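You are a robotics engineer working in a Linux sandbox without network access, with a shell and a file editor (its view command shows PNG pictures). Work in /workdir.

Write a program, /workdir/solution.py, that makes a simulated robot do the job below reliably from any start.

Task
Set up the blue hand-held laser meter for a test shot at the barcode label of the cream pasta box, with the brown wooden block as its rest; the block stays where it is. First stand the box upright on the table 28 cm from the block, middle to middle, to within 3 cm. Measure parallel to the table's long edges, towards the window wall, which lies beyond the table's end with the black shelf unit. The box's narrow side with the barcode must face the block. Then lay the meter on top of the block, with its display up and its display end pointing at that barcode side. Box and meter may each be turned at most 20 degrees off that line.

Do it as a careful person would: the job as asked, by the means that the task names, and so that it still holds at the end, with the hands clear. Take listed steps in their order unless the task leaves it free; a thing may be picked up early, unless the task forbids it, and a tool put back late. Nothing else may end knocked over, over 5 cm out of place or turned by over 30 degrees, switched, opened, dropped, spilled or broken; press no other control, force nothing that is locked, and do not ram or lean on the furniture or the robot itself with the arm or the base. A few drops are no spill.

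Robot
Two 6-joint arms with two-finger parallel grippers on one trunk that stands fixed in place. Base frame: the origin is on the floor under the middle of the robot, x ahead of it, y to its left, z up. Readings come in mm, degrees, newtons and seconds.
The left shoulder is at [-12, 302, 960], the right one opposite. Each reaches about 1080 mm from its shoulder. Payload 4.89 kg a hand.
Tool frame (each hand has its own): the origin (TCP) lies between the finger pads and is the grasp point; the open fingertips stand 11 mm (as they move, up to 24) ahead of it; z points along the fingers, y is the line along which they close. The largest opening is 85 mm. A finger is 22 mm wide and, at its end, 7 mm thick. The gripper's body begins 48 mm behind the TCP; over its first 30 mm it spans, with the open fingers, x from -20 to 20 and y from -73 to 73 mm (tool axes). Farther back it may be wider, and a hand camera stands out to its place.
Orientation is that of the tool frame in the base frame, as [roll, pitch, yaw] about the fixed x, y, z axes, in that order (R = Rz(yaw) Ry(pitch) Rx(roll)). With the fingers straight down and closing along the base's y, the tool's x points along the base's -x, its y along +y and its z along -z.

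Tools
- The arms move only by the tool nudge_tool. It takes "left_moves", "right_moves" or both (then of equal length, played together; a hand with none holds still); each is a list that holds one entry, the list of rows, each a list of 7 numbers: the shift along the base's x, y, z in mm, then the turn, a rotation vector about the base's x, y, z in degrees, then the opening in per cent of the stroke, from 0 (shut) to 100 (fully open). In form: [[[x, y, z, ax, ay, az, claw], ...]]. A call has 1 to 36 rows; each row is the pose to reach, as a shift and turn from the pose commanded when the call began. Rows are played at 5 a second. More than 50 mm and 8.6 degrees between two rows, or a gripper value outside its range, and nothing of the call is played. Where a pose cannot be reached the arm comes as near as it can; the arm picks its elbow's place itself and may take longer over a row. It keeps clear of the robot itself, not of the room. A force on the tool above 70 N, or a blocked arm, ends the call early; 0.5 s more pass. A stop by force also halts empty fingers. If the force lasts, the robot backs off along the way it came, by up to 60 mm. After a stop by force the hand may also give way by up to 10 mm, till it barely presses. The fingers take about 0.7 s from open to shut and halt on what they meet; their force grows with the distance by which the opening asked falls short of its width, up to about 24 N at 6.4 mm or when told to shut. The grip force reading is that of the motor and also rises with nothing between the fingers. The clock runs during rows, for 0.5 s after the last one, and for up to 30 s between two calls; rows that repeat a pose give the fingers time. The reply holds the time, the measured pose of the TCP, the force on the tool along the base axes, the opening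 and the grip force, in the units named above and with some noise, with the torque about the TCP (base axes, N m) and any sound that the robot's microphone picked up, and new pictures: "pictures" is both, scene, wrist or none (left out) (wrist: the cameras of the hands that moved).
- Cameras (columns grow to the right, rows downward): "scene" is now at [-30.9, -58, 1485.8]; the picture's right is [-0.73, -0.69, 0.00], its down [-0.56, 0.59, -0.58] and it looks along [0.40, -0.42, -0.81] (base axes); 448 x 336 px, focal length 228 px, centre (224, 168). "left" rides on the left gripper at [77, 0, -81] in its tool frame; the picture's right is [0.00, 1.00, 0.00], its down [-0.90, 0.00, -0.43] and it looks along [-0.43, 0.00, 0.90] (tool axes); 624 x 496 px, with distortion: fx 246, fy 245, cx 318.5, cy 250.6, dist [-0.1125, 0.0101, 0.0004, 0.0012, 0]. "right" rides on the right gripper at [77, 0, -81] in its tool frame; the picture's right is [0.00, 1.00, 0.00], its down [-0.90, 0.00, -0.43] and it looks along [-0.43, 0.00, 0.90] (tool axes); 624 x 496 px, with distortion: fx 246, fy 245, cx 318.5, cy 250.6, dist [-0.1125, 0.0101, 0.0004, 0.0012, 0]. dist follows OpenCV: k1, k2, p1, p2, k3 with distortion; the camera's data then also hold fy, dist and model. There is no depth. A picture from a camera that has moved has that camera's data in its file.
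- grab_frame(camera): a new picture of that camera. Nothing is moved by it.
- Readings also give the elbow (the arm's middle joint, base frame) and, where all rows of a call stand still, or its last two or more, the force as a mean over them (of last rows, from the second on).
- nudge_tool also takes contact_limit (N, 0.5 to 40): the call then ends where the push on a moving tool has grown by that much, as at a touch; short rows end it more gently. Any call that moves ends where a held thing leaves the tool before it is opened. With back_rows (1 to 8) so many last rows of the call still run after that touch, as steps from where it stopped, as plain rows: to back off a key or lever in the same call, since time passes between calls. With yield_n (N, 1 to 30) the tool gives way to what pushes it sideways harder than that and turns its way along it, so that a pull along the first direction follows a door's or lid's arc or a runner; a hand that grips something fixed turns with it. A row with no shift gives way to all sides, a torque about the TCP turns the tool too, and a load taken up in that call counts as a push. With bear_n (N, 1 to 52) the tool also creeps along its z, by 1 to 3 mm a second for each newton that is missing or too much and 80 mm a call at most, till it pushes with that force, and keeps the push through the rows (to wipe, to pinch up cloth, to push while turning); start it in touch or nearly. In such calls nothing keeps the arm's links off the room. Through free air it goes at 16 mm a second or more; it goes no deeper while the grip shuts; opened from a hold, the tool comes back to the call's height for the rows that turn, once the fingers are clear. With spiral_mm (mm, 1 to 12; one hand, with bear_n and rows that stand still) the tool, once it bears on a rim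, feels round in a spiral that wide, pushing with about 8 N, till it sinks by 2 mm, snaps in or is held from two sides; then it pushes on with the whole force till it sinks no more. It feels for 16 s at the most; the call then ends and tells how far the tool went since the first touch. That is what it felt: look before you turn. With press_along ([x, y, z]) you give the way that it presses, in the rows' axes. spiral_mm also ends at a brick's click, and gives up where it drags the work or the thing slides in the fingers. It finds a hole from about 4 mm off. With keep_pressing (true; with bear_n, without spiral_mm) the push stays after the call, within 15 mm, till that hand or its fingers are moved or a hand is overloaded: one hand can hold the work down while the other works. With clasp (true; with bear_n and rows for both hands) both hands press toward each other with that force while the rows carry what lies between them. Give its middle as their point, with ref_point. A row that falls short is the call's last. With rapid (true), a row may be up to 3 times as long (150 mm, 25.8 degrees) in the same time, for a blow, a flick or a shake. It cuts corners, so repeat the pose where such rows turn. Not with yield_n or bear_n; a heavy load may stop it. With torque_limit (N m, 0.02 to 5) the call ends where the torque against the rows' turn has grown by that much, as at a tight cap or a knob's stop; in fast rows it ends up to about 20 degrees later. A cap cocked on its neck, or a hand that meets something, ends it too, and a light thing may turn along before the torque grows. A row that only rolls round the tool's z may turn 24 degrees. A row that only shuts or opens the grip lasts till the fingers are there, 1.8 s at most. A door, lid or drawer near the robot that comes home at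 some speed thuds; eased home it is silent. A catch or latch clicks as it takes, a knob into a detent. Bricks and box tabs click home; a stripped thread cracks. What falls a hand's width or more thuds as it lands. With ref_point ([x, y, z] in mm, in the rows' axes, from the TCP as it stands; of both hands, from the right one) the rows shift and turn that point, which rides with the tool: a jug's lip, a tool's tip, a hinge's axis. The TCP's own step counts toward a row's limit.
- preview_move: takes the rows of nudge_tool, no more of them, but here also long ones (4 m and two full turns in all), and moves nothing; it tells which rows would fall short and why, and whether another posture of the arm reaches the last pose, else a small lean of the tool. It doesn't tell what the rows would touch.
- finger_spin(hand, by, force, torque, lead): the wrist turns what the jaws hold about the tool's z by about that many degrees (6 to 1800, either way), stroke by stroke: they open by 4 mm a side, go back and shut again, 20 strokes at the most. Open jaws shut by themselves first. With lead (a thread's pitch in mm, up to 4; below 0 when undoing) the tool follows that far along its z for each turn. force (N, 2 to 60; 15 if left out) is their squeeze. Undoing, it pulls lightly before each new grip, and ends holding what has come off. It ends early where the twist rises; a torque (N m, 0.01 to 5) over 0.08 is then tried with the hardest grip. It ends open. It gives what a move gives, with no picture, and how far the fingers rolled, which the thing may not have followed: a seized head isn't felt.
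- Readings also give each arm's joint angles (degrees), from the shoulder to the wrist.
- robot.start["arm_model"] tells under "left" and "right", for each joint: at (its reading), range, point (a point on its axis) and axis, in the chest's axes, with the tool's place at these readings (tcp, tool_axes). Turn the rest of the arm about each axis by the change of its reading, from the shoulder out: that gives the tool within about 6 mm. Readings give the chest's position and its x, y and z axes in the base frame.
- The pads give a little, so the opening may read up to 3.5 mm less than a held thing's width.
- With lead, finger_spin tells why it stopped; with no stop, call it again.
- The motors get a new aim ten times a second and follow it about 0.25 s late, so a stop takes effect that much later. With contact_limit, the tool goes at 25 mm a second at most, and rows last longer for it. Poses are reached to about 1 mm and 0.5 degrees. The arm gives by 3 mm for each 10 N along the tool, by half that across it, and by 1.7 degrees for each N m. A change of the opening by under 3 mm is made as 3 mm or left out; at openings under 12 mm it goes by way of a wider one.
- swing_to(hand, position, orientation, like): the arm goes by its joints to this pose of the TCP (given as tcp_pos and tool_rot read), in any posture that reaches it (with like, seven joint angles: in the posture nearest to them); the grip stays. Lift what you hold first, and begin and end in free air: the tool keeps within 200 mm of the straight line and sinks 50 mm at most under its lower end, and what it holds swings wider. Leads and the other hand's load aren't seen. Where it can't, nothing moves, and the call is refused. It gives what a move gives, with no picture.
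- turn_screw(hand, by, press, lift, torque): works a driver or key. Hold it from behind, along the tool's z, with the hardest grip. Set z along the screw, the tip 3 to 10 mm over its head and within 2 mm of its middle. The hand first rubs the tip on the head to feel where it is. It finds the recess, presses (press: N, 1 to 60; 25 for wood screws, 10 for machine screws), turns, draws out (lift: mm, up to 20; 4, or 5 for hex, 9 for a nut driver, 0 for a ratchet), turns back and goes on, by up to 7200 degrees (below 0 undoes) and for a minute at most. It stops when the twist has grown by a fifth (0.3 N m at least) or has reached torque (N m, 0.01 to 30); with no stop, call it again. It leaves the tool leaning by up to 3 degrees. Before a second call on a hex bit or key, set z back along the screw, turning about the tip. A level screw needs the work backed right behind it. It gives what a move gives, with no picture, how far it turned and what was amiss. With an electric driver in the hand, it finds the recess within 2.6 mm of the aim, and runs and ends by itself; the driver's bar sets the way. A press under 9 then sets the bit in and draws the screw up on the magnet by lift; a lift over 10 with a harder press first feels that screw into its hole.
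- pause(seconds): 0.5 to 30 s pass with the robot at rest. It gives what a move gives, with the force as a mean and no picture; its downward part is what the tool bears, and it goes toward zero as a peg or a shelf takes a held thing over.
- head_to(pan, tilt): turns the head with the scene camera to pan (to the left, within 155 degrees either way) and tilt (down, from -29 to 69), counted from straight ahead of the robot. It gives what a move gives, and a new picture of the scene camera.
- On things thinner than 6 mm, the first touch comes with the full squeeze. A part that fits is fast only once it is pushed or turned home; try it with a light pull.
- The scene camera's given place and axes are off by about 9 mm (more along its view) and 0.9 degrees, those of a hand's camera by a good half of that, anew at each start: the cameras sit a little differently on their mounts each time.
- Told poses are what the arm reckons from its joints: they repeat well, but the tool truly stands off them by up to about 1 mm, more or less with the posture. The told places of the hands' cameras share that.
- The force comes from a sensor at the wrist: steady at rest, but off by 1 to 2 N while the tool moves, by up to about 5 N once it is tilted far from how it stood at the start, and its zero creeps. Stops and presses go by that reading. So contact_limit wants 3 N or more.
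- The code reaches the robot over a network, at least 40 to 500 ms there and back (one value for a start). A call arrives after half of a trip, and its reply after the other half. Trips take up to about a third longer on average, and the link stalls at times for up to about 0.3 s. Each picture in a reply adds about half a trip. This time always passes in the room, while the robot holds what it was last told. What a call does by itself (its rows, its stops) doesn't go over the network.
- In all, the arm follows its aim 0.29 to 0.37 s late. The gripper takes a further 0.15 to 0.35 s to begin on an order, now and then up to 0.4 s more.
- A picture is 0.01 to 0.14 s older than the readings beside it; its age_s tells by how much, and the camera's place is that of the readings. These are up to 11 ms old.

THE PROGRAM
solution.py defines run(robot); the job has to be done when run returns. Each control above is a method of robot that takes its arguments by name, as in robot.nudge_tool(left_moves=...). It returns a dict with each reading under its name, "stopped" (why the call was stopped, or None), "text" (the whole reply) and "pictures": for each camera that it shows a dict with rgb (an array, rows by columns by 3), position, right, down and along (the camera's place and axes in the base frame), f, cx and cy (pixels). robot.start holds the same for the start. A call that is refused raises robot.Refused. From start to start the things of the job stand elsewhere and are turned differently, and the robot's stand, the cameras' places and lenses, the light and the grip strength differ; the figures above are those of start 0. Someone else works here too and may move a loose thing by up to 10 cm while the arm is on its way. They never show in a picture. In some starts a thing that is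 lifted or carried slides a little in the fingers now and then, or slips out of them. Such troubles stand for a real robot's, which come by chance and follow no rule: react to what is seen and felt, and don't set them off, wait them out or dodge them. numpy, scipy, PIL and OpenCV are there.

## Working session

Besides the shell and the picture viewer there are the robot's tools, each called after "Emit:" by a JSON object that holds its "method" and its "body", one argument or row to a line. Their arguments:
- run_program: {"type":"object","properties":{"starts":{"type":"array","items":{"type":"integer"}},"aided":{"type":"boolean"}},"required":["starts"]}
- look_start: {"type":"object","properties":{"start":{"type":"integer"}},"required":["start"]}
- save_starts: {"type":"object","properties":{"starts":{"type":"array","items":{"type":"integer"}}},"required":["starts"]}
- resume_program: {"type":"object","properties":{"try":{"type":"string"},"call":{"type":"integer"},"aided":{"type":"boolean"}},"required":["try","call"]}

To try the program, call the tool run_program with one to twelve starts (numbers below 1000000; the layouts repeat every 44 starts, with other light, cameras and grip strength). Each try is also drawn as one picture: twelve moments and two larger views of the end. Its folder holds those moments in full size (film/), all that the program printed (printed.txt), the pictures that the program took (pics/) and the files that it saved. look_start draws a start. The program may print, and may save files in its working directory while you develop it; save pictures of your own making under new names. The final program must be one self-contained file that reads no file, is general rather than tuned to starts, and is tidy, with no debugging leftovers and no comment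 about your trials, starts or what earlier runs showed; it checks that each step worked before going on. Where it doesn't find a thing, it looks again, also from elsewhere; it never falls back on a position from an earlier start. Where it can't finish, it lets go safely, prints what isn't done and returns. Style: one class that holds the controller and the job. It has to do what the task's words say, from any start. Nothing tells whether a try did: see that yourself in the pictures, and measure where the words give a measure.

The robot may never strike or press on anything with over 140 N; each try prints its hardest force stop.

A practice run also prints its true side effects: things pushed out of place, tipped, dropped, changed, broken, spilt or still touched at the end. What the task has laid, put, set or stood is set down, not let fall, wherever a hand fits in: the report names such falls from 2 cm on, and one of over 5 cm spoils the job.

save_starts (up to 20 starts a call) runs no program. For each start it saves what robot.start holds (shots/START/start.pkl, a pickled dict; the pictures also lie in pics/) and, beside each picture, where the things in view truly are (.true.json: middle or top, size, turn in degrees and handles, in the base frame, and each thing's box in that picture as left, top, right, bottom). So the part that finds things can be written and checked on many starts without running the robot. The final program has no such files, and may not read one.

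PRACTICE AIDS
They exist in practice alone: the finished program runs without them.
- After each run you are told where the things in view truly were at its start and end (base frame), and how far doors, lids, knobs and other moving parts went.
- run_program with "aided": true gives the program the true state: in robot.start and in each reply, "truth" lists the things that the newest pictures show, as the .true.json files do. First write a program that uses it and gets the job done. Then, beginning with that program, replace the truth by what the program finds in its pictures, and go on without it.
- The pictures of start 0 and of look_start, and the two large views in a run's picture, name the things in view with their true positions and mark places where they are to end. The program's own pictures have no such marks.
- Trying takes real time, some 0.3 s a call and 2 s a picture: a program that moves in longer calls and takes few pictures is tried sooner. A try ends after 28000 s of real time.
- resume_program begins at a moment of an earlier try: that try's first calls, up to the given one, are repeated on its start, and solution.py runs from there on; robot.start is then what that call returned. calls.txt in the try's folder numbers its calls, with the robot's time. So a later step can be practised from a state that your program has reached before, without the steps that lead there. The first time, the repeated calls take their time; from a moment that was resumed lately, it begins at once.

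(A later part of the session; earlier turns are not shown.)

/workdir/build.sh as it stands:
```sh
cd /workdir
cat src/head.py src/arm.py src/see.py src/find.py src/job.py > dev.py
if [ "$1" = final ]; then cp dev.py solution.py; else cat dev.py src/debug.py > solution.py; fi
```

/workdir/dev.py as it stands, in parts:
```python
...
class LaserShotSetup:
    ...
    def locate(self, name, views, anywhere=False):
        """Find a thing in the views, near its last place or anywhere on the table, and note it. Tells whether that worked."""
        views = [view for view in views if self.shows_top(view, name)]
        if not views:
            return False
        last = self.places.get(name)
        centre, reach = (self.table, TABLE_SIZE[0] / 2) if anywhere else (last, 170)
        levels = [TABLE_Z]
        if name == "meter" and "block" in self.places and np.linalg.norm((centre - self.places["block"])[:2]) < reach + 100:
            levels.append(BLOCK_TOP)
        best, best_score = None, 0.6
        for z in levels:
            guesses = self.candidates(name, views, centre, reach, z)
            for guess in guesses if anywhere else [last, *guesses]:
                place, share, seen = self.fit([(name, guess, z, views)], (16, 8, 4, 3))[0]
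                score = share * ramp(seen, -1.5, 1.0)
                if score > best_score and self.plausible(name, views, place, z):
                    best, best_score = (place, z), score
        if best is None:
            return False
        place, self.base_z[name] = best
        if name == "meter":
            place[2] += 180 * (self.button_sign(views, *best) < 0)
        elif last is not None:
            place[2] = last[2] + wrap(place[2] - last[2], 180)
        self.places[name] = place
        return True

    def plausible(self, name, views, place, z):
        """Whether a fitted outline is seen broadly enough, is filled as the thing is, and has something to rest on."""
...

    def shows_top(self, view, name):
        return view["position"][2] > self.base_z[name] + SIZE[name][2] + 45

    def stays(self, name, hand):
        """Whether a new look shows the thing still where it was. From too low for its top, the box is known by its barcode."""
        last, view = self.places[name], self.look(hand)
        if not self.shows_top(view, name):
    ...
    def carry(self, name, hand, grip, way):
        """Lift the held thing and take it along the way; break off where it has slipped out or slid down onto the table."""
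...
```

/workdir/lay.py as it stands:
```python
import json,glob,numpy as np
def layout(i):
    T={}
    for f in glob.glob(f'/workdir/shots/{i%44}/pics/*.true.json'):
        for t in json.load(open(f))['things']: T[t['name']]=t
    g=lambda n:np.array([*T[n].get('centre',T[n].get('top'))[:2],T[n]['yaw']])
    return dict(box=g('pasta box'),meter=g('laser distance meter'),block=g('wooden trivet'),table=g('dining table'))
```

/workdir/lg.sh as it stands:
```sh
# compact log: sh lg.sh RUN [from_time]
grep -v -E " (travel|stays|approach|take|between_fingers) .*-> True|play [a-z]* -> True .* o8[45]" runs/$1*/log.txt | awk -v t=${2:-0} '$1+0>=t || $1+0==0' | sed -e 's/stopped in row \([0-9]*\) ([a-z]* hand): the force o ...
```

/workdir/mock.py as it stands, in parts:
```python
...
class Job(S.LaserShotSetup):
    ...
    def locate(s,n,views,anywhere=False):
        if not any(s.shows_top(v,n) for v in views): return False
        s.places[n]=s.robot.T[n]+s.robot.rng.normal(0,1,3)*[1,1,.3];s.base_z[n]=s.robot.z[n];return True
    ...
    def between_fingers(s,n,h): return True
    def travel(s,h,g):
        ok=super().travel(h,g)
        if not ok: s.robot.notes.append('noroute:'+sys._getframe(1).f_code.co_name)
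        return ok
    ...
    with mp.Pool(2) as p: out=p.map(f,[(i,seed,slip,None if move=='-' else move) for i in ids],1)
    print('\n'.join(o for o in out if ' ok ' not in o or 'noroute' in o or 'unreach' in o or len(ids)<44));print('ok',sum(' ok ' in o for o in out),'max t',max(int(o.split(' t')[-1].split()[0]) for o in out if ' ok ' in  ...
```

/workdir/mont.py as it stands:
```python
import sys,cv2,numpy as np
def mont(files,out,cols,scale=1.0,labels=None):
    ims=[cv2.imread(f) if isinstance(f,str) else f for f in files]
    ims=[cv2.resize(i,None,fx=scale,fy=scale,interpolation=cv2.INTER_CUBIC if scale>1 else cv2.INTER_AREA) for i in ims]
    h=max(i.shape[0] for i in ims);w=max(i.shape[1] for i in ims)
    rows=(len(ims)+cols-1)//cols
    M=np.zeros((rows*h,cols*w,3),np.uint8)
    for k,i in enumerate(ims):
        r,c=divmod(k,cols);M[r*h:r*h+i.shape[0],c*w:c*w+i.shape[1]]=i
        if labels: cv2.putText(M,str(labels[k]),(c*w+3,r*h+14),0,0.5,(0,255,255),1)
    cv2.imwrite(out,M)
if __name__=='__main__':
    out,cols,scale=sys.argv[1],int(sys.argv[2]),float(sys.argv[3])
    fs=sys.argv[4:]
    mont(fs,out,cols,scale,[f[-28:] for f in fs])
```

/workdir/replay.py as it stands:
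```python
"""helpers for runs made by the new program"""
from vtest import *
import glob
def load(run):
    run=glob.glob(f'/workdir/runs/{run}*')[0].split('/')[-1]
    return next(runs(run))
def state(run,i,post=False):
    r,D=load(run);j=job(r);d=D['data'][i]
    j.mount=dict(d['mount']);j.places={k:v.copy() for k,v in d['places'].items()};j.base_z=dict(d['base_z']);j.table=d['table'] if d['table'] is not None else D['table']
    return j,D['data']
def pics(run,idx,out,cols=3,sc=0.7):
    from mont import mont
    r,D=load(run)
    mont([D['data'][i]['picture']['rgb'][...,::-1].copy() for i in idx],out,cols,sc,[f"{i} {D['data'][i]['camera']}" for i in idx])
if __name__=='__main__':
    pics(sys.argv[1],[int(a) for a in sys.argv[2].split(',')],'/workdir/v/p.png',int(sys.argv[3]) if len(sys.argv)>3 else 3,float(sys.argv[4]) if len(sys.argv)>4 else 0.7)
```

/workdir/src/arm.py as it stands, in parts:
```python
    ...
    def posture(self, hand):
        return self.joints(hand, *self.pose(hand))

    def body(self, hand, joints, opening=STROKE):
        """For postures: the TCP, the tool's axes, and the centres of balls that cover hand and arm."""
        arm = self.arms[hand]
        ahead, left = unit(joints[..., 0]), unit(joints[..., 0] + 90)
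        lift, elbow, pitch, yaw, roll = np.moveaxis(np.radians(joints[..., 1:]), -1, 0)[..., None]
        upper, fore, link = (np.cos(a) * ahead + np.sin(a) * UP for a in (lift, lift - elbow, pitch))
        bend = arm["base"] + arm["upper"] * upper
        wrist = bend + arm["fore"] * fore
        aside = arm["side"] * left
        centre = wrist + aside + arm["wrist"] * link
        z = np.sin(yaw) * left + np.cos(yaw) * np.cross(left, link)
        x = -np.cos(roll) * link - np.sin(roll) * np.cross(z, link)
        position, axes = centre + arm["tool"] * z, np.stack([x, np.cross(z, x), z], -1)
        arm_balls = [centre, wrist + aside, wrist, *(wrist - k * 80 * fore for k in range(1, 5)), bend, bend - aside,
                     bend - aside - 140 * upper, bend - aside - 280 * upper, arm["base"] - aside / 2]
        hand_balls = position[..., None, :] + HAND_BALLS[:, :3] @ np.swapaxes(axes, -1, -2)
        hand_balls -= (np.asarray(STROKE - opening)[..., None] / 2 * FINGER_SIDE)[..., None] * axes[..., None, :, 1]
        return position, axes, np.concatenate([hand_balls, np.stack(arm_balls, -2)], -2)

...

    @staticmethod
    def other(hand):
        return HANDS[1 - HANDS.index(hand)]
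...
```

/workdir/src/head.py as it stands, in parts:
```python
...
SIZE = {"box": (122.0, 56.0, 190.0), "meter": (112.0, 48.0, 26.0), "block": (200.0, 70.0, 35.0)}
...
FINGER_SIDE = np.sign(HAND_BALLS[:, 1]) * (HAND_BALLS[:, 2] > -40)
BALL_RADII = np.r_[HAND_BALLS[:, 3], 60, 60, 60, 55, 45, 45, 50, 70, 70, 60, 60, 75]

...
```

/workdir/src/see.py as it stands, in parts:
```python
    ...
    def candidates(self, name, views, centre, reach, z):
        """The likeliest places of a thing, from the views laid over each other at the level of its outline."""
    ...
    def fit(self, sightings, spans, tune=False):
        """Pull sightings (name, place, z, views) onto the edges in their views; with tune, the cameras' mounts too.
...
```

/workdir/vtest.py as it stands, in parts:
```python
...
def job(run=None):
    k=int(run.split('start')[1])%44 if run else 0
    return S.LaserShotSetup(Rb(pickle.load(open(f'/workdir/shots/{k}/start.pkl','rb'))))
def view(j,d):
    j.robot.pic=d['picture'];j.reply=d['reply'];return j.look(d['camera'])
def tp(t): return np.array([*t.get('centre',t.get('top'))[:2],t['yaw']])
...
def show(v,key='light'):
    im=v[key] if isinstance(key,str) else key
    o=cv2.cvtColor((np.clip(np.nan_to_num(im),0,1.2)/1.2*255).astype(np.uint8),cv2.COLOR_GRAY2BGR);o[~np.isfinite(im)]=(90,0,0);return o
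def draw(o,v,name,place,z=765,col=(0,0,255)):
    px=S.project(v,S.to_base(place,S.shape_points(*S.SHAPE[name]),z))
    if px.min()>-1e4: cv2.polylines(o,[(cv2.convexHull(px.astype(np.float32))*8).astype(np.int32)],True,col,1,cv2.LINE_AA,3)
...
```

```bash
cd /workdir && python3 - <<'E'
s=open('mock.py').read()
s=s.replace("    def travel(s,h,g):","""    def carry(s,n,h,g,way):
        if n=='meter' and len(way)==41 and way[-1,3]>810 and s.base_z[n]<800: s.robot.notes.append('direct')
        return super().carry(n,h,g,way)
    def travel(s,h,g):""").replace("or 'noroute' in o or","or 'direct' in o or")
open('mock.py','w').write(s)
E
export OMP_NUM_THREADS=1; time python3 mock.py 0 0 -; python3 mock.py 1 0.15 meter;  python3 mock.py 2 0.15 box
```

```text
18 ok t117 g2 d1 cpu3 direct
ok 44 max t 163
9 laying the meter, because no arm can take the meter to its place. t238 g9 d0 cpu2 slipb84 slipb71 slipb66 slipb83 movedm slipm-0 slipm1 slipm-34
18 laying the meter, because no arm can take the meter to its place. t125 g3 d2 cpu5 slipb140 movedm direct slipm12
ok 42 max t 246
9 laying the meter, because no arm can take the meter to its place. t170 g5 d3 cpu1 movedb slipb81 slipb71 slipb76 slipm-34
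16 ok t262 g10 d1 cpu4 movedb slipb108 slipb92 slipb58 slipb60 slipb74 slipm-34 direct
18 ok t150 g4 d1 cpu3 movedb slipb159 slipb113 direct slipm-34
22 ok t175 g5 d3 cpu3 movedb slipb252 slipb183 slipm-28 direct
43 ok t189 g6 d2 cpu5 movedb slipb86 slipb88 slipm-30 direct
ok 43 max t 262
real	0m24.445s
user	0m46.742s
sys	0m0.722s
```

Emit:
{"method": "run_program", "body": {
  "starts": [1,2,3,4,5,6,7,8,9,10,12,14],
  "aided": true
}}

```text
start 1: the program ran to its end; ended at 166 s after 73 calls; force stops 0; side effects: none; picture: runs/015_start1/film.png
truly, at the start (base frame, mm): pasta box middle [660.0, -242.0, 860.0], turned -115.0 degrees; dining table top [1075.0, -14.0, 765.0], turned 135.0 degrees; laser distance meter middle [448.0, 117.0, 778.0], turned 32.0 degrees; wooden trivet middle [585.0, -70.0, 782.0], turned 135.0 degrees; distance meter measure button middle [438.0, 111.0, 794.0], slid to -0.0 (shut 0.0, open 3.0); distance meter clear button middle [416.0, 97.0, 794.0], slid to -0.0 (shut 0.0, open 3.0)
truly, at the end (base frame, mm): pasta box middle [783.0, -267.0, 860.0], turned 135.0 degrees; dining table top [1075.0, -14.0, 765.0], turned 135.0 degrees; laser distance meter middle [586.0, -69.0, 813.0], turned -44.0 degrees; wooden trivet middle [585.0, -70.0, 782.0], turned 135.0 degrees
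truly, parts that move: distance meter measure button slides from 0 (shut) to 3 (open) mm: -0 at the start, -0 to -0 on the way, -0 at the end; distance meter clear button slides from 0 (shut) to 3 (open) mm: -0 at the start, -0 to -0 on the way, -0 at the end
['Done: the box stands in line with the block, and the meter lies on the block, aimed at the barcode.'] t 165.8 plans 2 pics 27

start 2: the program ran to its end; ended at 268 s after 134 calls; force stops 0; side effects: none; picture: runs/015_start2/film.png
truly, at the start (base frame, mm): pasta box middle [578.0, -148.0, 860.0], turned -115.0 degrees; dining table top [1075.0, -14.0, 765.0], turned 135.0 degrees; laser distance meter middle [368.0, 165.0, 778.0], turned -110.0 degrees; wooden trivet middle [713.0, 78.0, 782.0], turned 135.0 degrees; distance meter clear button middle [381.0, 201.0, 794.0], slid to -0.0 (shut 0.0, open 3.0); distance meter measure button middle [372.0, 177.0, 794.0], slid to -0.0 (shut 0.0, open 3.0)
truly, at the end (base frame, mm): pasta box middle [910.0, -120.0, 860.0], turned 135.0 degrees; dining table top [1075.0, -14.0, 765.0], turned 135.0 degrees; laser distance meter middle [714.0, 77.0, 813.0], turned -45.0 degrees; wooden trivet middle [713.0, 78.0, 782.0], turned 135.0 degrees
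truly, parts that move: distance meter clear button slides from 0 (shut) to 3 (open) mm: -0 at the start, -0 to -0 on the way, -0 at the end; distance meter measure button slides from 0 (shut) to 3 (open) mm: -0 at the start, -0 to -0 on the way, -0 at the end
['Done: the box stands in line with the block, and the meter lies on the block, aimed at the barcode.'] t 268.2 plans 8 pics 47

start 3: the program ran to its end; ended at 143 s after 65 calls; force stops 0; side effects: none; picture: runs/015_start3/film.png
truly, at the start (base frame, mm): pasta box middle [904.0, -289.0, 860.0], turned -115.0 degrees; dining table top [1075.0, -14.0, 765.0], turned 135.0 degrees; laser distance meter middle [518.0, -62.0, 778.0], turned -103.0 degrees; wooden trivet middle [711.0, 199.0, 782.0], turned 135.0 degrees; distance meter clear button middle [526.0, -25.0, 794.0], slid to -0.0 (shut 0.0, open 3.0); distance meter measure button middle [520.0, -51.0, 794.0], slid to -0.0 (shut 0.0, open 3.0)
truly, at the end (base frame, mm): pasta box middle [909.0, 2.0, 860.0], turned 140.0 degrees; dining table top [1075.0, -14.0, 765.0], turned 135.0 degrees; laser distance meter middle [711.0, 199.0, 813.0], turned -46.0 degrees; wooden trivet middle [711.0, 199.0, 782.0], turned 135.0 degrees
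truly, parts that move: distance meter clear button slides from 0 (shut) to 3 (open) mm: -0 at the start, -0 to -0 on the way, -0 at the end; distance meter measure button slides from 0 (shut) to 3 (open) mm: -0 at the start, -0 to -0 on the way, -0 at the end
['Done: the box stands in line with the block, and the meter lies on the block, aimed at the barcode.'] t 143.4 plans 2 pics 24

start 4: the program ran to its end; ended at 132 s after 63 calls; force stops 0; side effects: none; picture: runs/015_start4/film.png
truly, at the start (base frame, mm): pasta box middle [557.0, -137.0, 860.0], turned -115.0 degrees; dining table top [1075.0, -14.0, 765.0], turned 135.0 degrees; laser distance meter middle [701.0, 250.0, 778.0], turned 29.0 degrees; wooden trivet middle [570.0, 17.0, 782.0], turned 135.0 degrees; distance meter clear button middle [668.0, 232.0, 794.0], slid to -0.0 (shut 0.0, open 3.0); distance meter measure button middle [691.0, 244.0, 794.0], slid to -0.0 (shut 0.0, open 3.0)
truly, at the end (base frame, mm): pasta box middle [768.0, -179.0, 860.0], turned 135.0 degrees; dining table top [1075.0, -14.0, 765.0], turned 135.0 degrees; laser distance meter middle [568.0, 17.0, 813.0], turned -44.0 degrees; wooden trivet middle [570.0, 17.0, 782.0], turned 135.0 degrees
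truly, parts that move: distance meter clear button slides from 0 (shut) to 3 (open) mm: -0 at the start, -0 to -0 on the way, -0 at the end; distance meter measure button slides from 0 (shut) to 3 (open) mm: -0 at the start, -0 to -0 on the way, -0 at the end
['Done: the box stands in line with the block, and the meter lies on the block, aimed at the barcode.'] t 132.0 plans 2 pics 23

start 5: the program ran to its end; ended at 242 s after 130 calls; force stops 0; side effects: none; picture: runs/015_start5/film.png
truly, at the start (base frame, mm): pasta box middle [858.0, -240.0, 860.0], turned -115.0 degrees; dining table top [1075.0, -14.0, 765.0], turned 135.0 degrees; laser distance meter middle [649.0, -21.0, 778.0], turned 175.0 degrees; wooden trivet middle [719.0, 159.0, 782.0], turned 135.0 degrees; distance meter measure button middle [661.0, -22.0, 794.0], slid to -0.0 (shut 0.0, open 3.0); distance meter clear button middle [687.0, -24.0, 794.0], slid to -0.0 (shut 0.0, open 3.0)
truly, at the end (base frame, mm): pasta box middle [916.0, -39.0, 860.0], turned 135.0 degrees; dining table top [1075.0, -14.0, 765.0], turned 135.0 degrees; laser distance meter middle [717.0, 157.0, 813.0], turned -44.0 degrees; wooden trivet middle [719.0, 159.0, 782.0], turned 135.0 degrees
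truly, parts that move: distance meter measure button slides from 0 (shut) to 3 (open) mm: -0 at the start, -0 to -0 on the way, -0 at the end; distance meter clear button slides from 0 (shut) to 3 (open) mm: -0 at the start, -0 to -0 on the way, -0 at the end
['Done: the box stands in line with the block, and the meter lies on the block, aimed at the barcode.'] t 242.4 plans 7 pics 46

start 6: the program ran to its end; ended at 221 s after 105 calls; force stops 0; side effects: none; picture: runs/015_start6/film.png
truly, at the start (base frame, mm): pasta box middle [780.0, 40.0, 860.0], turned -115.0 degrees; dining table top [1075.0, -14.0, 765.0], turned 135.0 degrees; laser distance meter middle [583.0, 95.0, 778.0], turned 58.0 degrees; wooden trivet middle [793.0, 317.0, 782.0], turned 135.0 degrees; distance meter clear button middle [563.0, 63.0, 794.0], slid to -0.0 (shut 0.0, open 3.0); distance meter measure button middle [577.0, 85.0, 794.0], slid to -0.0 (shut 0.0, open 3.0)
truly, at the end (base frame, mm): pasta box middle [989.0, 118.0, 860.0], turned 134.0 degrees; dining table top [1075.0, -14.0, 765.0], turned 135.0 degrees; laser distance meter middle [794.0, 317.0, 813.0], turned -44.0 degrees; wooden trivet middle [793.0, 317.0, 782.0], turned 135.0 degrees
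truly, parts that move: distance meter clear button slides from 0 (shut) to 3 (open) mm: -0 at the start, -0 to -0 on the way, -0 at the end; distance meter measure button slides from 0 (shut) to 3 (open) mm: -0 at the start, -0 to -0 on the way, -0 at the end
['Done: the box stands in line with the block, and the meter lies on the block, aimed at the barcode.'] t 220.5 plans 5 pics 38

start 7: the program ran to its end; ended at 139 s after 62 calls; force stops 0; side effects: none; picture: runs/015_start7/film.png
truly, at the start (base frame, mm): pasta box middle [409.0, -663.0, 860.0], turned -160.0 degrees; dining table top [750.0, -720.0, 765.0], turned 90.0 degrees; laser distance meter middle [322.0, -178.0, 778.0], turned -114.0 degrees; wooden trivet middle [642.0, -398.0, 782.0], turned 90.0 degrees; distance meter clear button middle [337.0, -143.0, 794.0], slid to -0.0 (shut 0.0, open 3.0); distance meter measure button middle [327.0, -167.0, 794.0], slid to -0.0 (shut 0.0, open 3.0)
truly, at the end (base frame, mm): pasta box middle [638.0, -677.0, 860.0], turned 90.0 degrees; laser distance meter middle [641.0, -399.0, 813.0], turned -90.0 degrees; wooden trivet middle [642.0, -398.0, 782.0], turned 90.0 degrees
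truly, parts that move: distance meter clear button slides from 0 (shut) to 3 (open) mm: -0 at the start, -0 to -0 on the way, -0 at the end; distance meter measure button slides from 0 (shut) to 3 (open) mm: -0 at the start, -0 to -0 on the way, -0 at the end
['Done: the box stands in line with the block, and the meter lies on the block, aimed at the barcode.'] t 139.1 plans 2 pics 23

start 8: the program ran to its end; ended at 205 s after 84 calls; force stops 0; side effects: none; picture: runs/015_start8/film.png
truly, at the start (base frame, mm): pasta box middle [721.0, -211.0, 860.0], turned -115.0 degrees; dining table top [1075.0, -14.0, 765.0], turned 135.0 degrees; laser distance meter middle [332.0, 81.0, 778.0], turned -171.0 degrees; wooden trivet middle [856.0, 33.0, 782.0], turned 135.0 degrees; distance meter clear button middle [369.0, 87.0, 794.0], slid to -0.0 (shut 0.0, open 3.0); distance meter measure button middle [343.0, 83.0, 794.0], slid to -0.0 (shut 0.0, open 3.0)
truly, at the end (base frame, mm): pasta box middle [1052.0, -164.0, 860.0], turned 145.0 degrees; dining table top [1075.0, -14.0, 765.0], turned 135.0 degrees; laser distance meter middle [857.0, 33.0, 813.0], turned -48.0 degrees; wooden trivet middle [856.0, 33.0, 782.0], turned 135.0 degrees
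truly, parts that move: distance meter clear button slides from 0 (shut) to 3 (open) mm: -0 at the start, -0 to -0 on the way, -0 at the end; distance meter measure button slides from 0 (shut) to 3 (open) mm: -0 at the start, -0 to -0 on the way, -0 at the end
['Done: the box stands in line with the block, and the meter lies on the block, aimed at the barcode.'] t 204.5 plans 4 pics 31

start 9: the program ran to its end; ended at 205 s after 81 calls; force stops 0; side effects: none; picture: runs/015_start9/film.png
truly, at the start (base frame, mm): pasta box middle [542.0, -102.0, 860.0], turned -115.0 degrees; dining table top [1075.0, -14.0, 765.0], turned 135.0 degrees; laser distance meter middle [465.0, 265.0, 778.0], turned -160.0 degrees; wooden trivet middle [668.0, 118.0, 782.0], turned 135.0 degrees; distance meter clear button middle [500.0, 278.0, 794.0], slid to -0.0 (shut 0.0, open 3.0); distance meter measure button middle [476.0, 269.0, 794.0], slid to -0.0 (shut 0.0, open 3.0); blue-rimmed plate middle [963.0, 467.0, 805.0], turned 133.0 degrees; blue-rimmed plate middle [962.0, 466.0, 799.0], turned 135.0 degrees; blue-rimmed plate middle [962.0, 467.0, 792.0], turned 135.0 degrees; blue-rimmed plate middle [965.0, 468.0, 786.0], turned 135.0 degrees; blue-rimmed plate middle [965.0, 468.0, 780.0], turned 134.0 degrees; blue-rimmed plate middle [965.0, 468.0, 773.0], turned 135.0 degrees
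truly, at the end (base frame, mm): pasta box middle [863.0, -80.0, 860.0], turned 135.0 degrees; dining table top [1075.0, -14.0, 765.0], turned 135.0 degrees; laser distance meter middle [666.0, 117.0, 813.0], turned -45.0 degrees; wooden trivet middle [668.0, 118.0, 782.0], turned 135.0 degrees
truly, parts that move: distance meter clear button slides from 0 (shut) to 3 (open) mm: -0 at the start, -0 to -0 on the way, -0 at the end; distance meter measure button slides from 0 (shut) to 3 (open) mm: -0 at the start, -0 to -0 on the way, -0 at the end
['Done: the box stands in line with the block, and the meter lies on the block, aimed at the barcode.'] t 204.8 plans 3 pics 27

start 10: the program ran to its end; ended at 259 s after 127 calls; force stops 0; side effects: none; picture: runs/015_start10/film.png
truly, at the start (base frame, mm): pasta box middle [463.0, -565.0, 860.0], turned -160.0 degrees; dining table top [750.0, -720.0, 765.0], turned 90.0 degrees; laser distance meter middle [370.0, -241.0, 778.0], turned -5.0 degrees; wooden trivet middle [713.0, -191.0, 782.0], turned 90.0 degrees; distance meter measure button middle [358.0, -240.0, 794.0], slid to -0.0 (shut 0.0, open 3.0); distance meter clear button middle [332.0, -238.0, 794.0], slid to -0.0 (shut 0.0, open 3.0)
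truly, at the end (base frame, mm): pasta box middle [713.0, -470.0, 860.0], turned 89.0 degrees; dining table top [750.0, -720.0, 765.0], turned 90.0 degrees; laser distance meter middle [713.0, -189.0, 813.0], turned -89.0 degrees; wooden trivet middle [713.0, -191.0, 782.0], turned 90.0 degrees
truly, parts that move: distance meter measure button slides from 0 (shut) to 3 (open) mm: -0 at the start, -0 to -0 on the way, -0 at the end; distance meter clear button slides from 0 (shut) to 3 (open) mm: -0 at the start, -0 to -0 on the way, -0 at the end
['Done: the box stands in line with the block, and the meter lies on the block, aimed at the barcode.'] t 258.6 plans 9 pics 44

start 12: the program ran to its end; ended at 146 s after 67 calls; force stops 0; side effects: none; picture: runs/015_start12/film.png
truly, at the start (base frame, mm): pasta box middle [799.0, -358.0, 860.0], turned -115.0 degrees; dining table top [1075.0, -14.0, 765.0], turned 135.0 degrees; laser distance meter middle [397.0, 18.0, 778.0], turned -144.0 degrees; wooden trivet middle [513.0, 240.0, 782.0], turned 135.0 degrees; distance meter clear button middle [428.0, 40.0, 794.0], slid to -0.0 (shut 0.0, open 3.0); distance meter measure button middle [407.0, 25.0, 794.0], slid to -0.0 (shut 0.0, open 3.0); blue-rimmed plate middle [963.0, 467.0, 805.0], turned 133.0 degrees
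truly, at the end (base frame, mm): pasta box middle [712.0, 40.0, 860.0], turned 134.0 degrees; dining table top [1075.0, -14.0, 765.0], turned 135.0 degrees; laser distance meter middle [511.0, 239.0, 813.0], turned -44.0 degrees; wooden trivet middle [513.0, 240.0, 782.0], turned 135.0 degrees; distance meter clear button middle [484.0, 265.0, 829.0], slid to -0.0 (shut 0.0, open 3.0); distance meter measure button middle [502.0, 247.0, 829.0], slid to -0.0 (shut 0.0, open 3.0)
truly, parts that move: distance meter clear button slides from 0 (shut) to 3 (open) mm: -0 at the start, -0 to -0 on the way, -0 at the end; distance meter measure button slides from 0 (shut) to 3 (open) mm: -0 at the start, -0 to -0 on the way, -0 at the end
['Done: the box stands in line with the block, and the meter lies on the block, aimed at the barcode.'] t 146.4 plans 2 pics 23

start 14: the program ran to its end; ended at 168 s after 77 calls; force stops 0; side effects: none; picture: runs/015_start14/film.png
truly, at the start (base frame, mm): pasta box middle [615.0, -66.0, 860.0], turned -115.0 degrees; dining table top [1075.0, -14.0, 765.0], turned 135.0 degrees; laser distance meter middle [469.0, 132.0, 778.0], turned -108.0 degrees; wooden trivet middle [824.0, 269.0, 782.0], turned 135.0 degrees; distance meter clear button middle [481.0, 168.0, 794.0], slid to -0.0 (shut 0.0, open 3.0); distance meter measure button middle [473.0, 144.0, 794.0], slid to -0.0 (shut 0.0, open 3.0)
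truly, at the end (base frame, mm): pasta box middle [1012.0, 81.0, 860.0], turned 140.0 degrees; dining table top [1075.0, -14.0, 765.0], turned 135.0 degrees; laser distance meter middle [826.0, 267.0, 813.0], turned -46.0 degrees; wooden trivet middle [824.0, 269.0, 782.0], turned 135.0 degrees
truly, parts that move: distance meter clear button slides from 0 (shut) to 3 (open) mm: -0 at the start, -0 to -0 on the way, -0 at the end; distance meter measure button slides from 0 (shut) to 3 (open) mm: -0 at the start, -0 to -0 on the way, -0 at the end
['Done: the box stands in line with the block, and the meter lies on the block, aimed at the barcode.'] t 168.0 plans 3 pics 27
```

```bash
cd /workdir && cat > ev.py <<'E'
import sys,glob,re
for f in sorted(glob.glob(f'/workdir/runs/{sys.argv[1]}*/log.txt'),key=lambda f:(f.split('/')[-2][:3],int(f.split('start')[1].split('/')[0]))):
    out=[];held=None
    for l in open(f):
        w=l.split()
        if len(w)<3: continue
        if w[1]=='plan':
            m=re.search(r"'hand': '(\w)\w+', 'grip': \[(.*?)\].*'end_z': (\d+).*'cost': ([\d.]+)",l)
            out.append(f"|{w[2][0].upper()}{m[1]}{float(m[2].split(',')[1]):.0f}" if m else '|NOPLAN');z0=None
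        elif w[1]=='take':
            held=w[2] if 'True' in l else None;n=0
            if not held: out.append('MISS')
        elif w[1]=='play' and held:
            n+=1;o=float(re.search(r' o([\d.]+)',l)[1]);z=float(re.findall(r'([\d.]+)\] F',l)[0])
            if 'left the tool' in l or abs(o-(56 if held=='box' else 48))>6: out.append(f'out@{w[0]}')
            elif 'changed by' in l: out.append(f't{z:.0f}')
            elif 'False' in l: out.append('short')
        elif w[1]=='set_claw' and 'o8' in l or w[1]=='set_claw' and ' o7' in l or w[1]=='set_claw' and ' o6' in l: held=None
        elif w[1]=='play' and 'False' in l: out.append(f'PLAYFALSE@{w[0]}')
        elif w[1] in('stays','between_fingers') and 'False' in l: out.append('moved' if w[1]=='stays' else 'BETWEEN')
        elif w[1]=='locate' and 'False' in l: out.append(f'no{w[2][:2]}{w[5]}')
        elif w[1]=='travel' and 'False' in l: out.append('notravel')
        elif w[1]=='read_side' and 'False, False]' in l: out.append('nobar')
        elif w[0] in('Not','Traceback'): out.append(l.strip())
    print(f.split('/')[-2],' '.join(out))
E
python3 ev.py 015
```

```text
015_start1 nobo#7 nobar |Br0 t926 |Ml0 t827
015_start2 |Br20 |Br20 t951 t938 |Br20 t954 |Br20 |Br20 t951 |Br20 t934 |Mr0 out@216.2 |Mr0 t830
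015_start3 |Br45 t929 nobo#12 |Ml0 t827
015_start4 |Br0 t927 |Ml0 t828
015_start5 |Br45 t948 nobo#12 |Br45 nobo#17 |Br45 t929 nobo#22 |Mr0 out@159.2 |Mr0 out@178.2 |Mr0 out@197.2 |Ml0 t831
015_start6 |Bl45 t949 nobo#12 |Bl45 t948 nobo#17 |Bl45 t930 nobo#22 |Ml0 out@175.3 |Ml0 t828
015_start7 |Br0 t927 |Mr-12 notravel t828
015_start8 |Br55 moved |Br55 MISS nobo#14 |Br62 t916 nobo#19 |Ml0 t827
015_start9 |Br10 t929 |Mr0 out@149.3 |Ml0 t827
015_start10 notravel |Br0 t927 |Ml0 moved |Ml0 PLAYFALSE@119.6 notravel |Ml12 PLAYFALSE@123.0 notravel |Ml0 out@142.6 |Ml0 out@164.4 |Mr0 notravel out@194.6 |Mr0 out@215.2 |Mr0 t834
015_start12 |Br0 t926 |Mr0 t827
015_start14 |Bl35 |Bl35 t942 |Ml0 t827
```

```bash
cd /workdir && awk '$1>108 && $1<146' runs/015_start10/log.txt | cut -c1-210 | sed 's/ \[[0-9.]*s\]$//'; echo; sh lg.sh 015_start8 30 | head -24; echo; sh lg.sh 015_start1 20 | head -16
```

```text
 110.6 play left -> True  [369.8, -239.5, 918.1] F[-0.2, 0.1, 0.4] o85.3
 110.6 travel left -> True 
 110.6 locate meter -> True #16 [371.6, -240.9, 354.5] 765.0
 110.6 stays meter left -> True 
 113.1 play left -> True  [371.2, -241.1, 827.8] F[-0.4, 0.7, 0.8] o85.3
 113.1 locate meter -> True #17 [310.6, -280.6, 349.6] 765.0
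 113.1 stays meter left -> False 
 113.1 approach meter -> False 
 115.4 set_claw left -> None  [371.2, -241.0, 827.8] F[-0.2, 1.0, 0.5] o85.3
 117.4 play left -> True  [371.2, -241.1, 863.3] F[0.6, 0.5, 0.5] o85.3
 117.4 locate meter -> True #18 [310.1, -280.7, 349.5] 765.0
 117.4 plan meter -> {'hand': 'left', 'grip': [0.0, 0.0, 0.0, 27.0, 85.0, 0.0], 'end': [712.2, -190.8, -89.5], 'end_z': 800.0, 'cost': 0.72, 'choice': [0, 0]} 
 119.6 play left -> False  [316.2, -277.4, 912.5] F[-0.1, 0.4, 0.3] o85.3
 119.6 travel left -> False 
 119.6 approach meter -> False 
 121.6 set_claw left -> None  [316.2, -277.3, 912.3] F[0.2, -0.2, 0.1] o85.3
 121.6 locate meter -> True #19 [308.9, -281.8, 349.7] 765.0
 121.6 plan meter -> {'hand': 'left', 'grip': [0.0, 12.0, 0.0, 28.0, 85.0, 0.6], 'end': [712.2, -190.8, -89.5], 'end_z': 800.0, 'cost': 1.19, 'choice': [0, 2]} 
 123.0 play left -> False  [316.2, -277.3, 912.3] F[0.0, -0.2, 0.4] o85.3
 123.0 travel left -> False 
 123.0 approach meter -> False 
 125.0 set_claw left -> None  [316.2, -277.3, 912.3] F[-0.1, -0.1, 0.1] o85.3
 125.0 locate meter -> True #20 [308.9, -281.8, 349.7] 765.0
 125.0 plan meter -> {'hand': 'left', 'grip': [180.0, 0.0, 0.0, 27.0, 85.0, 0.0], 'end': [712.2, -190.8, -89.5], 'end_z': 800.0, 'cost': 1.69, 'choice': [0, 1]} 
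 132.4 play left -> True  [309.6, -282.2, 918.0] F[0.1, 0.5, 0.2] o85.3
 132.4 travel left -> True 
 132.4 locate meter -> True #21 [307.2, -281.3, 349.9] 765.0
 132.4 stays meter left -> True 
 135.0 play left -> True  [307.1, -280.8, 828.1] F[0.0, 0.0, 0.7] o85.3
 135.0 locate meter -> True #22 [306.4, -282.0, 349.9] 765.0
 135.0 stays meter left -> True 
 138.0 play left -> True  [306.4, -282.1, 792.2] F[-0.1, 0.2, 0.6] o85.3
 138.0 between_fingers meter left -> True 
 138.0 approach meter -> True 
 141.1 set_claw left -> None  [306.3, -282.1, 792.4] F[0.4, 0.3, 0.5] o48.0
 141.1 take meter left -> True 
 142.1 play left -> True  [306.0, -282.0, 815.9] F[-0.3, 0.2, 0.0] o48.4
 142.6 play left -> False stopped in row 1 (left hand): the held thing left the tool; the commanded pose is now the measured o [306.2, -282.1, 815.8] F[-0.2, -0.2, 0.4] o27.6
 145.6 set_claw left -> None  [305.9, -282.0, 816.0] F[-0.2, 0.2, 0.4] o85.3

  30.2 contrast_towards -> 0.6 
  30.2 contrast_towards -> 2.56 
  30.2 locate box -> True #5 [717.4, -209.6, 65.9] 765.0
  30.2 locate meter -> True #5 [329.7, 81.4, 189.4] 765.0
  30.2 locate block -> True #5 [851.3, 34.2, 135.0] 765.0
  30.2 true_cameras -> None ({'left': [5.5, -2.9, -1.7, -0.1, -0.4, 0.0], 'right': [-5.1, 3.7, 2.4, -0.0, -0.3, 0.2]}, {'box': [719.8, -211.0, 65.5], 'meter': [332.5, 80.4, 189.3], 'block': [854.6, 32
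  30.2 viewpoint box -> ['right', [-12.4, 80.3, 92.7, 6.4, 27.3, -76.4], [632.9, -401.5, 1127.9]] 
  37.7 locate box -> True #6 [720.9, -208.6, 64.8] 765.0
  37.7 read_side -> [244.81, True, True] (0.0, 0.27, 0.1)
  37.7 viewpoint meter -> ['right', [49.0, 71.6, 84.1, -4.9, -0.9, -10.9], [317.7, 54.7, 1116.7]] 
  44.0 locate meter -> True #7 [331.4, 81.2, 189.8] 765.0
  44.0 viewpoint block -> ['left', [-14.4, 38.1, 31.3, 3.5, -3.6, -134.5], [869.5, 6.4, 1121.2]] 
  53.0 locate block -> True #8 [855.8, 32.1, 135.1] 765.0
  53.0 plan box -> {'hand': 'right', 'grip': [180.0, 55.0, -37.0, 157.0, 85.0, 2.2], 'end': [1053.8, -165.8, 145.0], 'end_z': 765.0, 'cost': 6.8, 'choice': [1, 19]} 
  64.0 locate box -> True #9 [726.6, -199.6, 244.4] 765.0
  64.0 stays box right -> False 
  64.0 approach box -> False 
  66.9 set_claw right -> None  [647.9, -363.9, 1016.8] F[-2.1, 0.5, 1.7] o85.0
  66.9 locate box -> True #10 [726.7, -199.5, 244.4] 765.0
  66.9 plan box -> {'hand': 'right', 'grip': [180.0, 55.0, -37.0, 157.0, 85.0, 2.2], 'end': [1053.8, -165.8, 145.0], 'end_z': 765.0, 'cost': 6.79, 'choice': [1, 19]} 
  69.3 locate box -> True #11 [726.4, -199.9, 244.8] 765.0
  72.2 read_side -> [244.79, True, True] (0.01, 0.17, 0.16)
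  82.1 set_claw right -> None  [709.9, -233.9, 922.9] F[-1.1, -0.5, 1.8] o64.0
  82.1 take box right -> False 

runs/015_start1/log.txt:  16.9 true_cameras -> None ({'left': [0.9, -1.0, 4.9, 0.4, -0.0, -0.2], 'right': [-0.9, 4.0, 15.0, -0.0, 0.1, 0.2]}, {}, None)
runs/015_start1/log.txt:  16.9 find_table -> False None
runs/015_start1/log.txt:  23.4 find_table -> True [1056.9, -6.8, 135.0]
runs/015_start1/log.txt:  34.2 contrast_towards -> 0.63 
runs/015_start1/log.txt:  34.2 contrast_towards -> 1.93 
runs/015_start1/log.txt:  34.2 locate box -> False #7 None 765.0
runs/015_start1/log.txt:  34.2 locate meter -> True #7 [444.3, 119.8, 31.9] 765.0
runs/015_start1/log.txt:  34.2 locate block -> True #7 [583.3, -70.2, 134.8] 765.0
runs/015_start1/log.txt:  34.2 true_cameras -> None ({'left': [1.3, -1.7, 4.1, 0.0, -0.2, -0.1], 'right': [-2.7, 0.1, 27.3, 0.7, 0.5, -0.2]}, {'meter': [447.0, 117.7, 31.6], 'block': [583.7, -70.7, 13
runs/015_start1/log.txt:  40.2 locate box -> True #8 [660.5, -240.8, 65.6] 765.0
runs/015_start1/log.txt:  40.2 viewpoint box -> ['right', [41.7, 47.5, 36.2, -23.0, -38.6, 124.3], [556.2, 133.3, 1142.1]] 
runs/015_start1/log.txt:  51.8 locate box -> True #9 [658.7, -240.6, 65.8] 765.0
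runs/015_start1/log.txt:  51.8 read_side -> [65.82, False, False] (0.0, 0.13, 0.01)
runs/015_start1/log.txt:  51.8 viewpoint box -> ['left', [-20.4, 41.3, 36.0, -2.7, -35.9, 94.7], [758.9, -17.4, 1096.2]] 
runs/015_start1/log.txt:  62.8 locate box -> True #10 [656.3, -242.9, 65.5] 765.0
runs/015_start1/log.txt:  62.8 read_side -> [65.49, True, False] (0.0, 0.18, 0.01)
```

```bash
cd /workdir && sed -i 's#runs/$1\*/log.txt#$(ls -d runs/$1* | head -1)/log.txt#' lg.sh && sed -i "s#glob.glob(f'/workdir/runs/{run}\*')\[0\]#sorted(glob.glob(f'/workdir/runs/{run}*'))[0]#" replay.py && cat > t13.py <<'E'
from replay import *
from mont import mont
run=sys.argv[1];n=int(sys.argv[2])
j,data=state(run,n);tab=j.table
vs=[view(j,d) for d in data[:n]]
T={}
for d in data: T.update(d['T'])
j.places={}
for g in j.candidates('table',vs[:4],np.array([800.,0.]),900,765.):
    print('table',g,j.fit([('table',g,765.,vs[:4])],(16,8,4))[0])
for g in j.candidates('box',vs,tab,850,765.):
    p,sh,seen=j.fit([('box',g,765.,vs)],(16,8,4,3))[0]
    print(g,p.round(1),sh,seen,j.plausible('box',vs,p,765.))
ims=[]
b=tp(next(d['T']['box'] for d in data if 'box' in d['T']));print(b)
for v in vs:
    o=show(v);draw(o,v,'box',b,col=(0,255,0));ims.append(o)
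mont(ims,'v/p.png',4,0.45,[str(i) for i in range(n)])
E
python3 t13.py 015_start1 8
```

```text
table [1080.  -20.  135.] (array([1056.58435866,  -11.65305184,  134.93496569]), 0.5742534833833022, np.float64(2.3))
table [1700.  260.    0.] (array([1753.8659635 ,  240.40567498,    4.39764617]), 0.21634947265921667, np.float64(1.7416666666666667))
table [1140.  660.   51.] (array([1169.83925307,  592.67863015,   44.63539865]), 0.14915383929884296, np.float64(2.066666666666667))
table [480. 300.   0.] (array([683.35113789, 351.69339879,  -6.1885511 ]), 0.09263530867765647, np.float64(1.55))
[ 660.01584712 -241.6289457    70.        ] [ 659.5 -242.1   65.9] 0.9277991869845774 6.0 True
[ 680.01584712 -201.6289457    60.        ] [ 674.  -209.8   65.8] 0.4962091701340373 6.0 True
[ 640.01584712 -281.6289457    70.        ] [ 642.2 -280.    65.4] 0.5114462602072986 5.8 True
[1145.01584712 -316.6289457    90.        ] [1162.9 -320.5   92.7] 0.3657316076016025 4.0 False
[ 660. -242. -115.]
```

View /workdir/v/p.png

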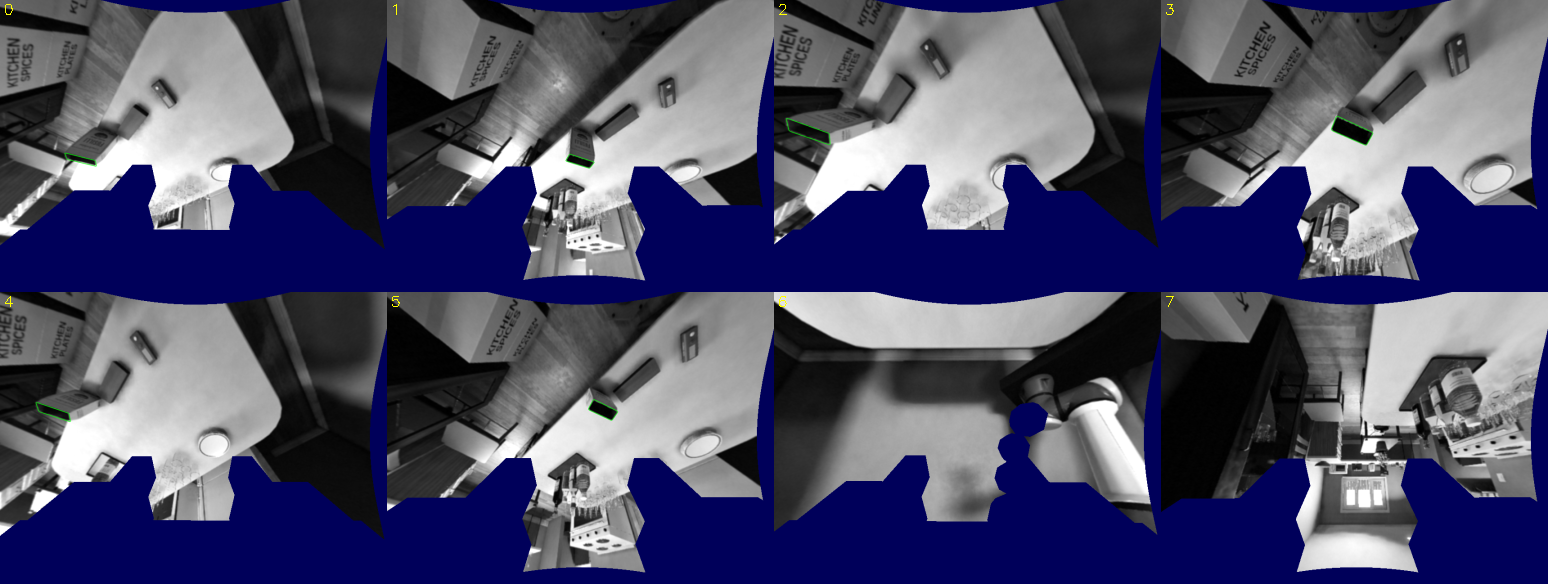

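```bash
cd /workdir && cat > t14.py <<'E'
from replay import *
from mont import mont
ims=[]
for k in (0,1,7,13):
    j=job(f'x_start{k}');st=j.reply
    if k==0:
        for h in S.HANDS:
            print(h,{a:np.round(b,1) for a,b in j.arms[h].items()},j.posture(h).round(1),st[h+'_elbow'])
            print(np.round(np.array(st['arm_model'][h]['point'])+st['chest position']),np.round(st['arm_model'][h]['axis'],2).tolist())
    p=st['pictures']['scene'];im=cv2.resize(p['rgb'][...,::-1].copy(),None,fx=1.6,fy=1.6)
    A=np.column_stack([p['right'],p['down'],p['along']])
    for h,col in zip(S.HANDS,((0,255,0),(0,0,255))):
        for c,r in list(zip(j.body(h,j.posture(h))[2],S.BALL_RADII))[len(S.HAND_BALLS):]:
            q=(c-p['position'])@A
            if q[2]>50: cv2.circle(im,tuple((1.6*(p['f']*q[:2]/q[2]+[p['cx'],p['cy']])).astype(int)),int(1.6*p['f']*r/q[2]),col,1)
    ims.append(im)
mont(ims,'v/p.png',2,1,list('abcd'))
E
python3 t14.py
```

```text
left {'base': array([ 60. , 420. , 960.2]), 'upper': np.float64(425.1), 'fore': np.float64(391.9), 'side': np.float64(-134.0), 'wrist': np.float64(100.0), 'tool': np.float64(242.0)} [-31.2  65.7  71.3   0.   -0.  -31.2] [206.0, 323.0, 1347.1]
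[[  60.  420.  960.]
 [ -12.  302.  960.]
 [ -12.  302.  960.]
 [ 206.  323. 1348.]
 [ 539.  121. 1310.]
 [ 474.   12. 1310.]
 [ 559.  -40. 1210.]] [[0.0, 0.0, -1.0], [0.52, 0.86, 0.0], [0.0, 0.0, 0.0], [0.52, 0.86, 0.0], [-0.52, -0.86, 0.0], [0.86, -0.52, 0.0], [0.0, 0.0, 1.0]]
right {'base': array([  60. , -420. ,  960.2]), 'upper': np.float64(424.9), 'fore': np.float64(391.9), 'side': np.float64(134.0), 'wrist': np.float64(100.0), 'tool': np.float64(242.0)} [-9.380e+01  1.049e+02  1.118e+02  0.000e+00 -1.000e-01 -9.380e+01] [74.0, -312.0, 1371.1]
[[  60. -420.  960.]
 [ 198. -429.  960.]
 [ 198. -429.  960.]
 [  74. -312. 1371.]
 [  48. -700. 1324.]
 [ 175. -708. 1324.]
 [ 168. -808. 1224.]] [[0.0, 0.0, 1.0], [1.0, -0.07, 0.0], [0.0, 0.0, 0.0], [1.0, -0.07, 0.0], [-1.0, 0.07, 0.0], [0.07, 1.0, 0.0], [-0.0, 0.0, -1.0]]
```

View /workdir/v/p.png

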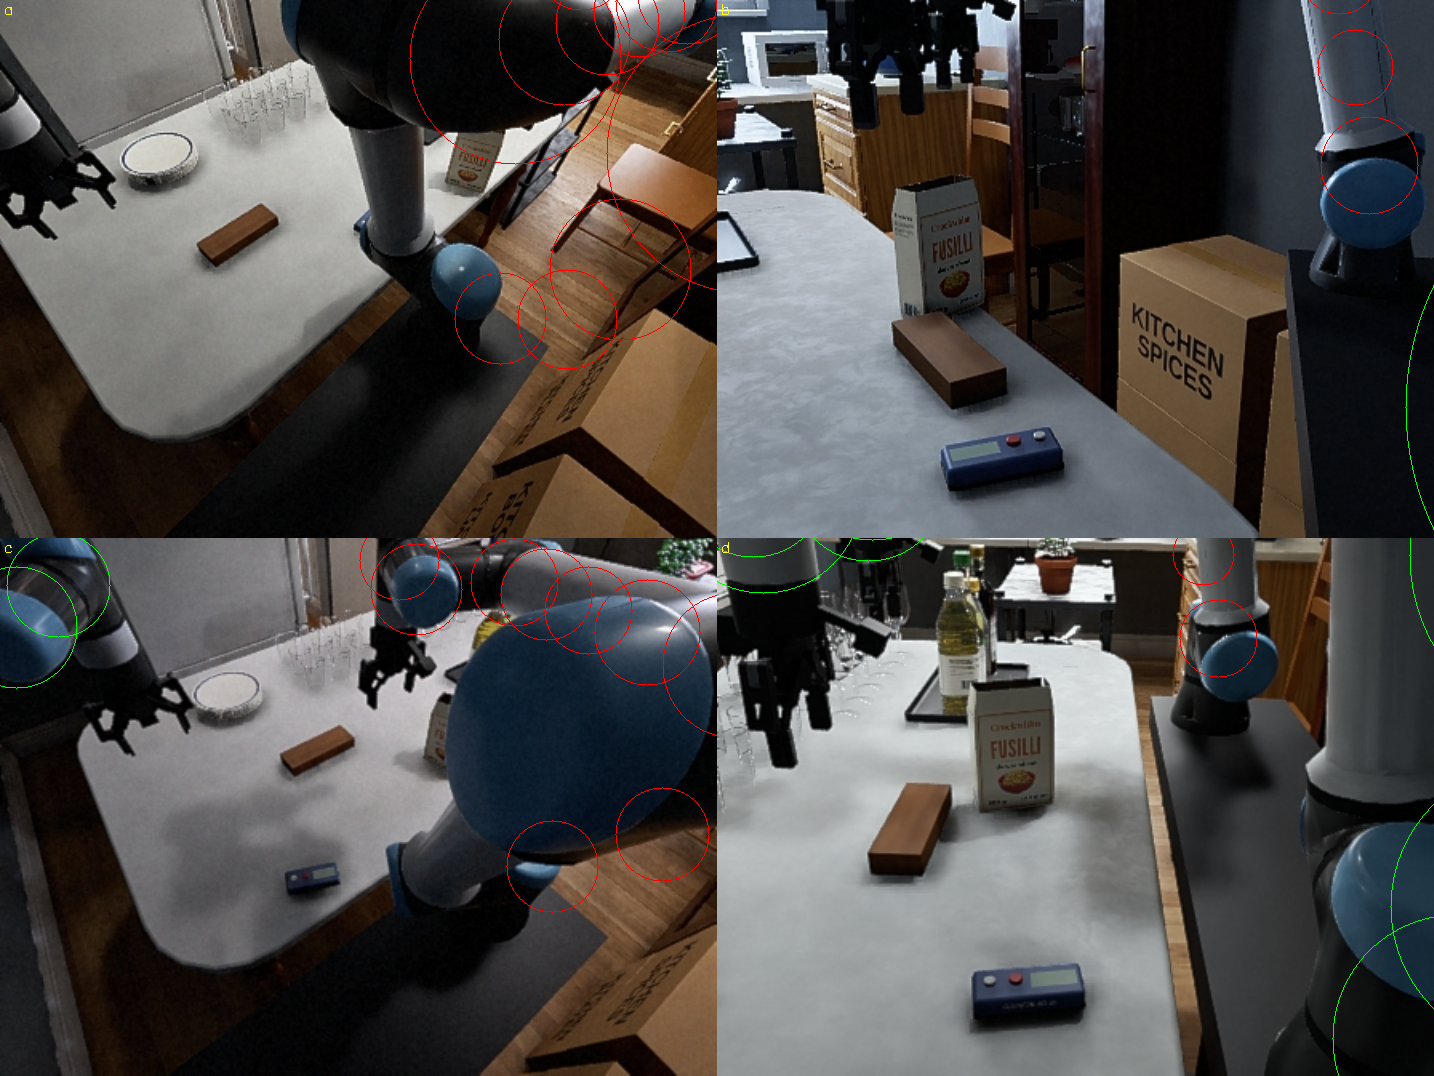

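```bash
cd /workdir && cat > ed.py <<'E'
def sub(p,old,new,n=1):
    p='/workdir/src/'+p+'.py';s=open(p).read();assert s.count(old)==n,(p,old,s.count(old));open(p,'w').write(s.replace(old,new))
def method(p,name,new):
    p='/workdir/src/'+p+'.py';s=open(p).read();a=s.index(f'    def {name}(')
    if s[:a].endswith('    @staticmethod\n'): a-=len('    @staticmethod\n')
    import re
    m=re.search(r'\n\n(?=    (def |@|# ---)|\ndef |$)',s[a:]);b=a+m.start()+1 if m else len(s)
    open(p,'w').write(s[:a]+new.strip('\n')+'\n'+s[b:] if new else s[:a]+s[b+1:])
E
python3 - <<'E'
from ed import *
sub('arm','''bend, bend - aside,
                     bend - aside - 140 * upper, bend - aside - 280 * upper, arm["base"] - aside / 2]''','''bend,
                     *(bend + aside - k * arm["upper"] / 4 * upper for k in range(5)), arm["base"] + 0 * aside]''')
sub('head','60, 60, 60, 55, 45, 45, 50, 70, 70, 60, 60, 75]','60, 60, 60, 55, 45, 45, 50, 70, 70, 55, 55, 60, 75, 75]')
method('job','shows_top','''
    def shows_top(self, view, name):
        """Whether a view looks down on a thing steeply enough to tell where it is."""
        rise = view["position"][2] - self.base_z[name] - SIZE[name][2]
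        return rise > max(45, 0.35 * np.linalg.norm((view["position"] - self.places[name])[:2]))
''')
sub('find','views = [view for view in views if self.shows_top(view, name)]','views = [view for view in views if anywhere or self.shows_top(view, name)]')
E
sed -i 's/if not any(s.shows_top(v,n) for v in views): return False/if not anywhere and not any(s.shows_top(v,n) for v in views): return False/' mock.py
sh build.sh; python3 t14.py >/dev/null; export OMP_NUM_THREADS=1; sed -i "s/or 'direct' in o or/or 'direct' in o or 'noroute' in o or/" mock.py; python3 mock.py 0 0 -
cat > t15.py <<'E'
from replay import *
j,data=state('015_start10',19);j.reply=data[19]['reply']
a,b=(j.body(h,j.posture(h))[2] for h in S.HANDS)
g=np.linalg.norm(a[:,None]-b,axis=-1)-S.BALL_RADII-S.BALL_RADII[:,None]
print(g.min(),np.unravel_index(g.argmin(),g.shape),j.posture('left').round(),j.posture('right').round())
E
python3 t15.py
```

```text
18 ok t116 g2 d1 cpu3 direct
ok 44 max t 170
3.029851704671316 (np.int64(11), np.int64(25)) [-60.  52.  72.   0.   0. -50.] [-45. 116. 102.  14.   7. -24.]
```

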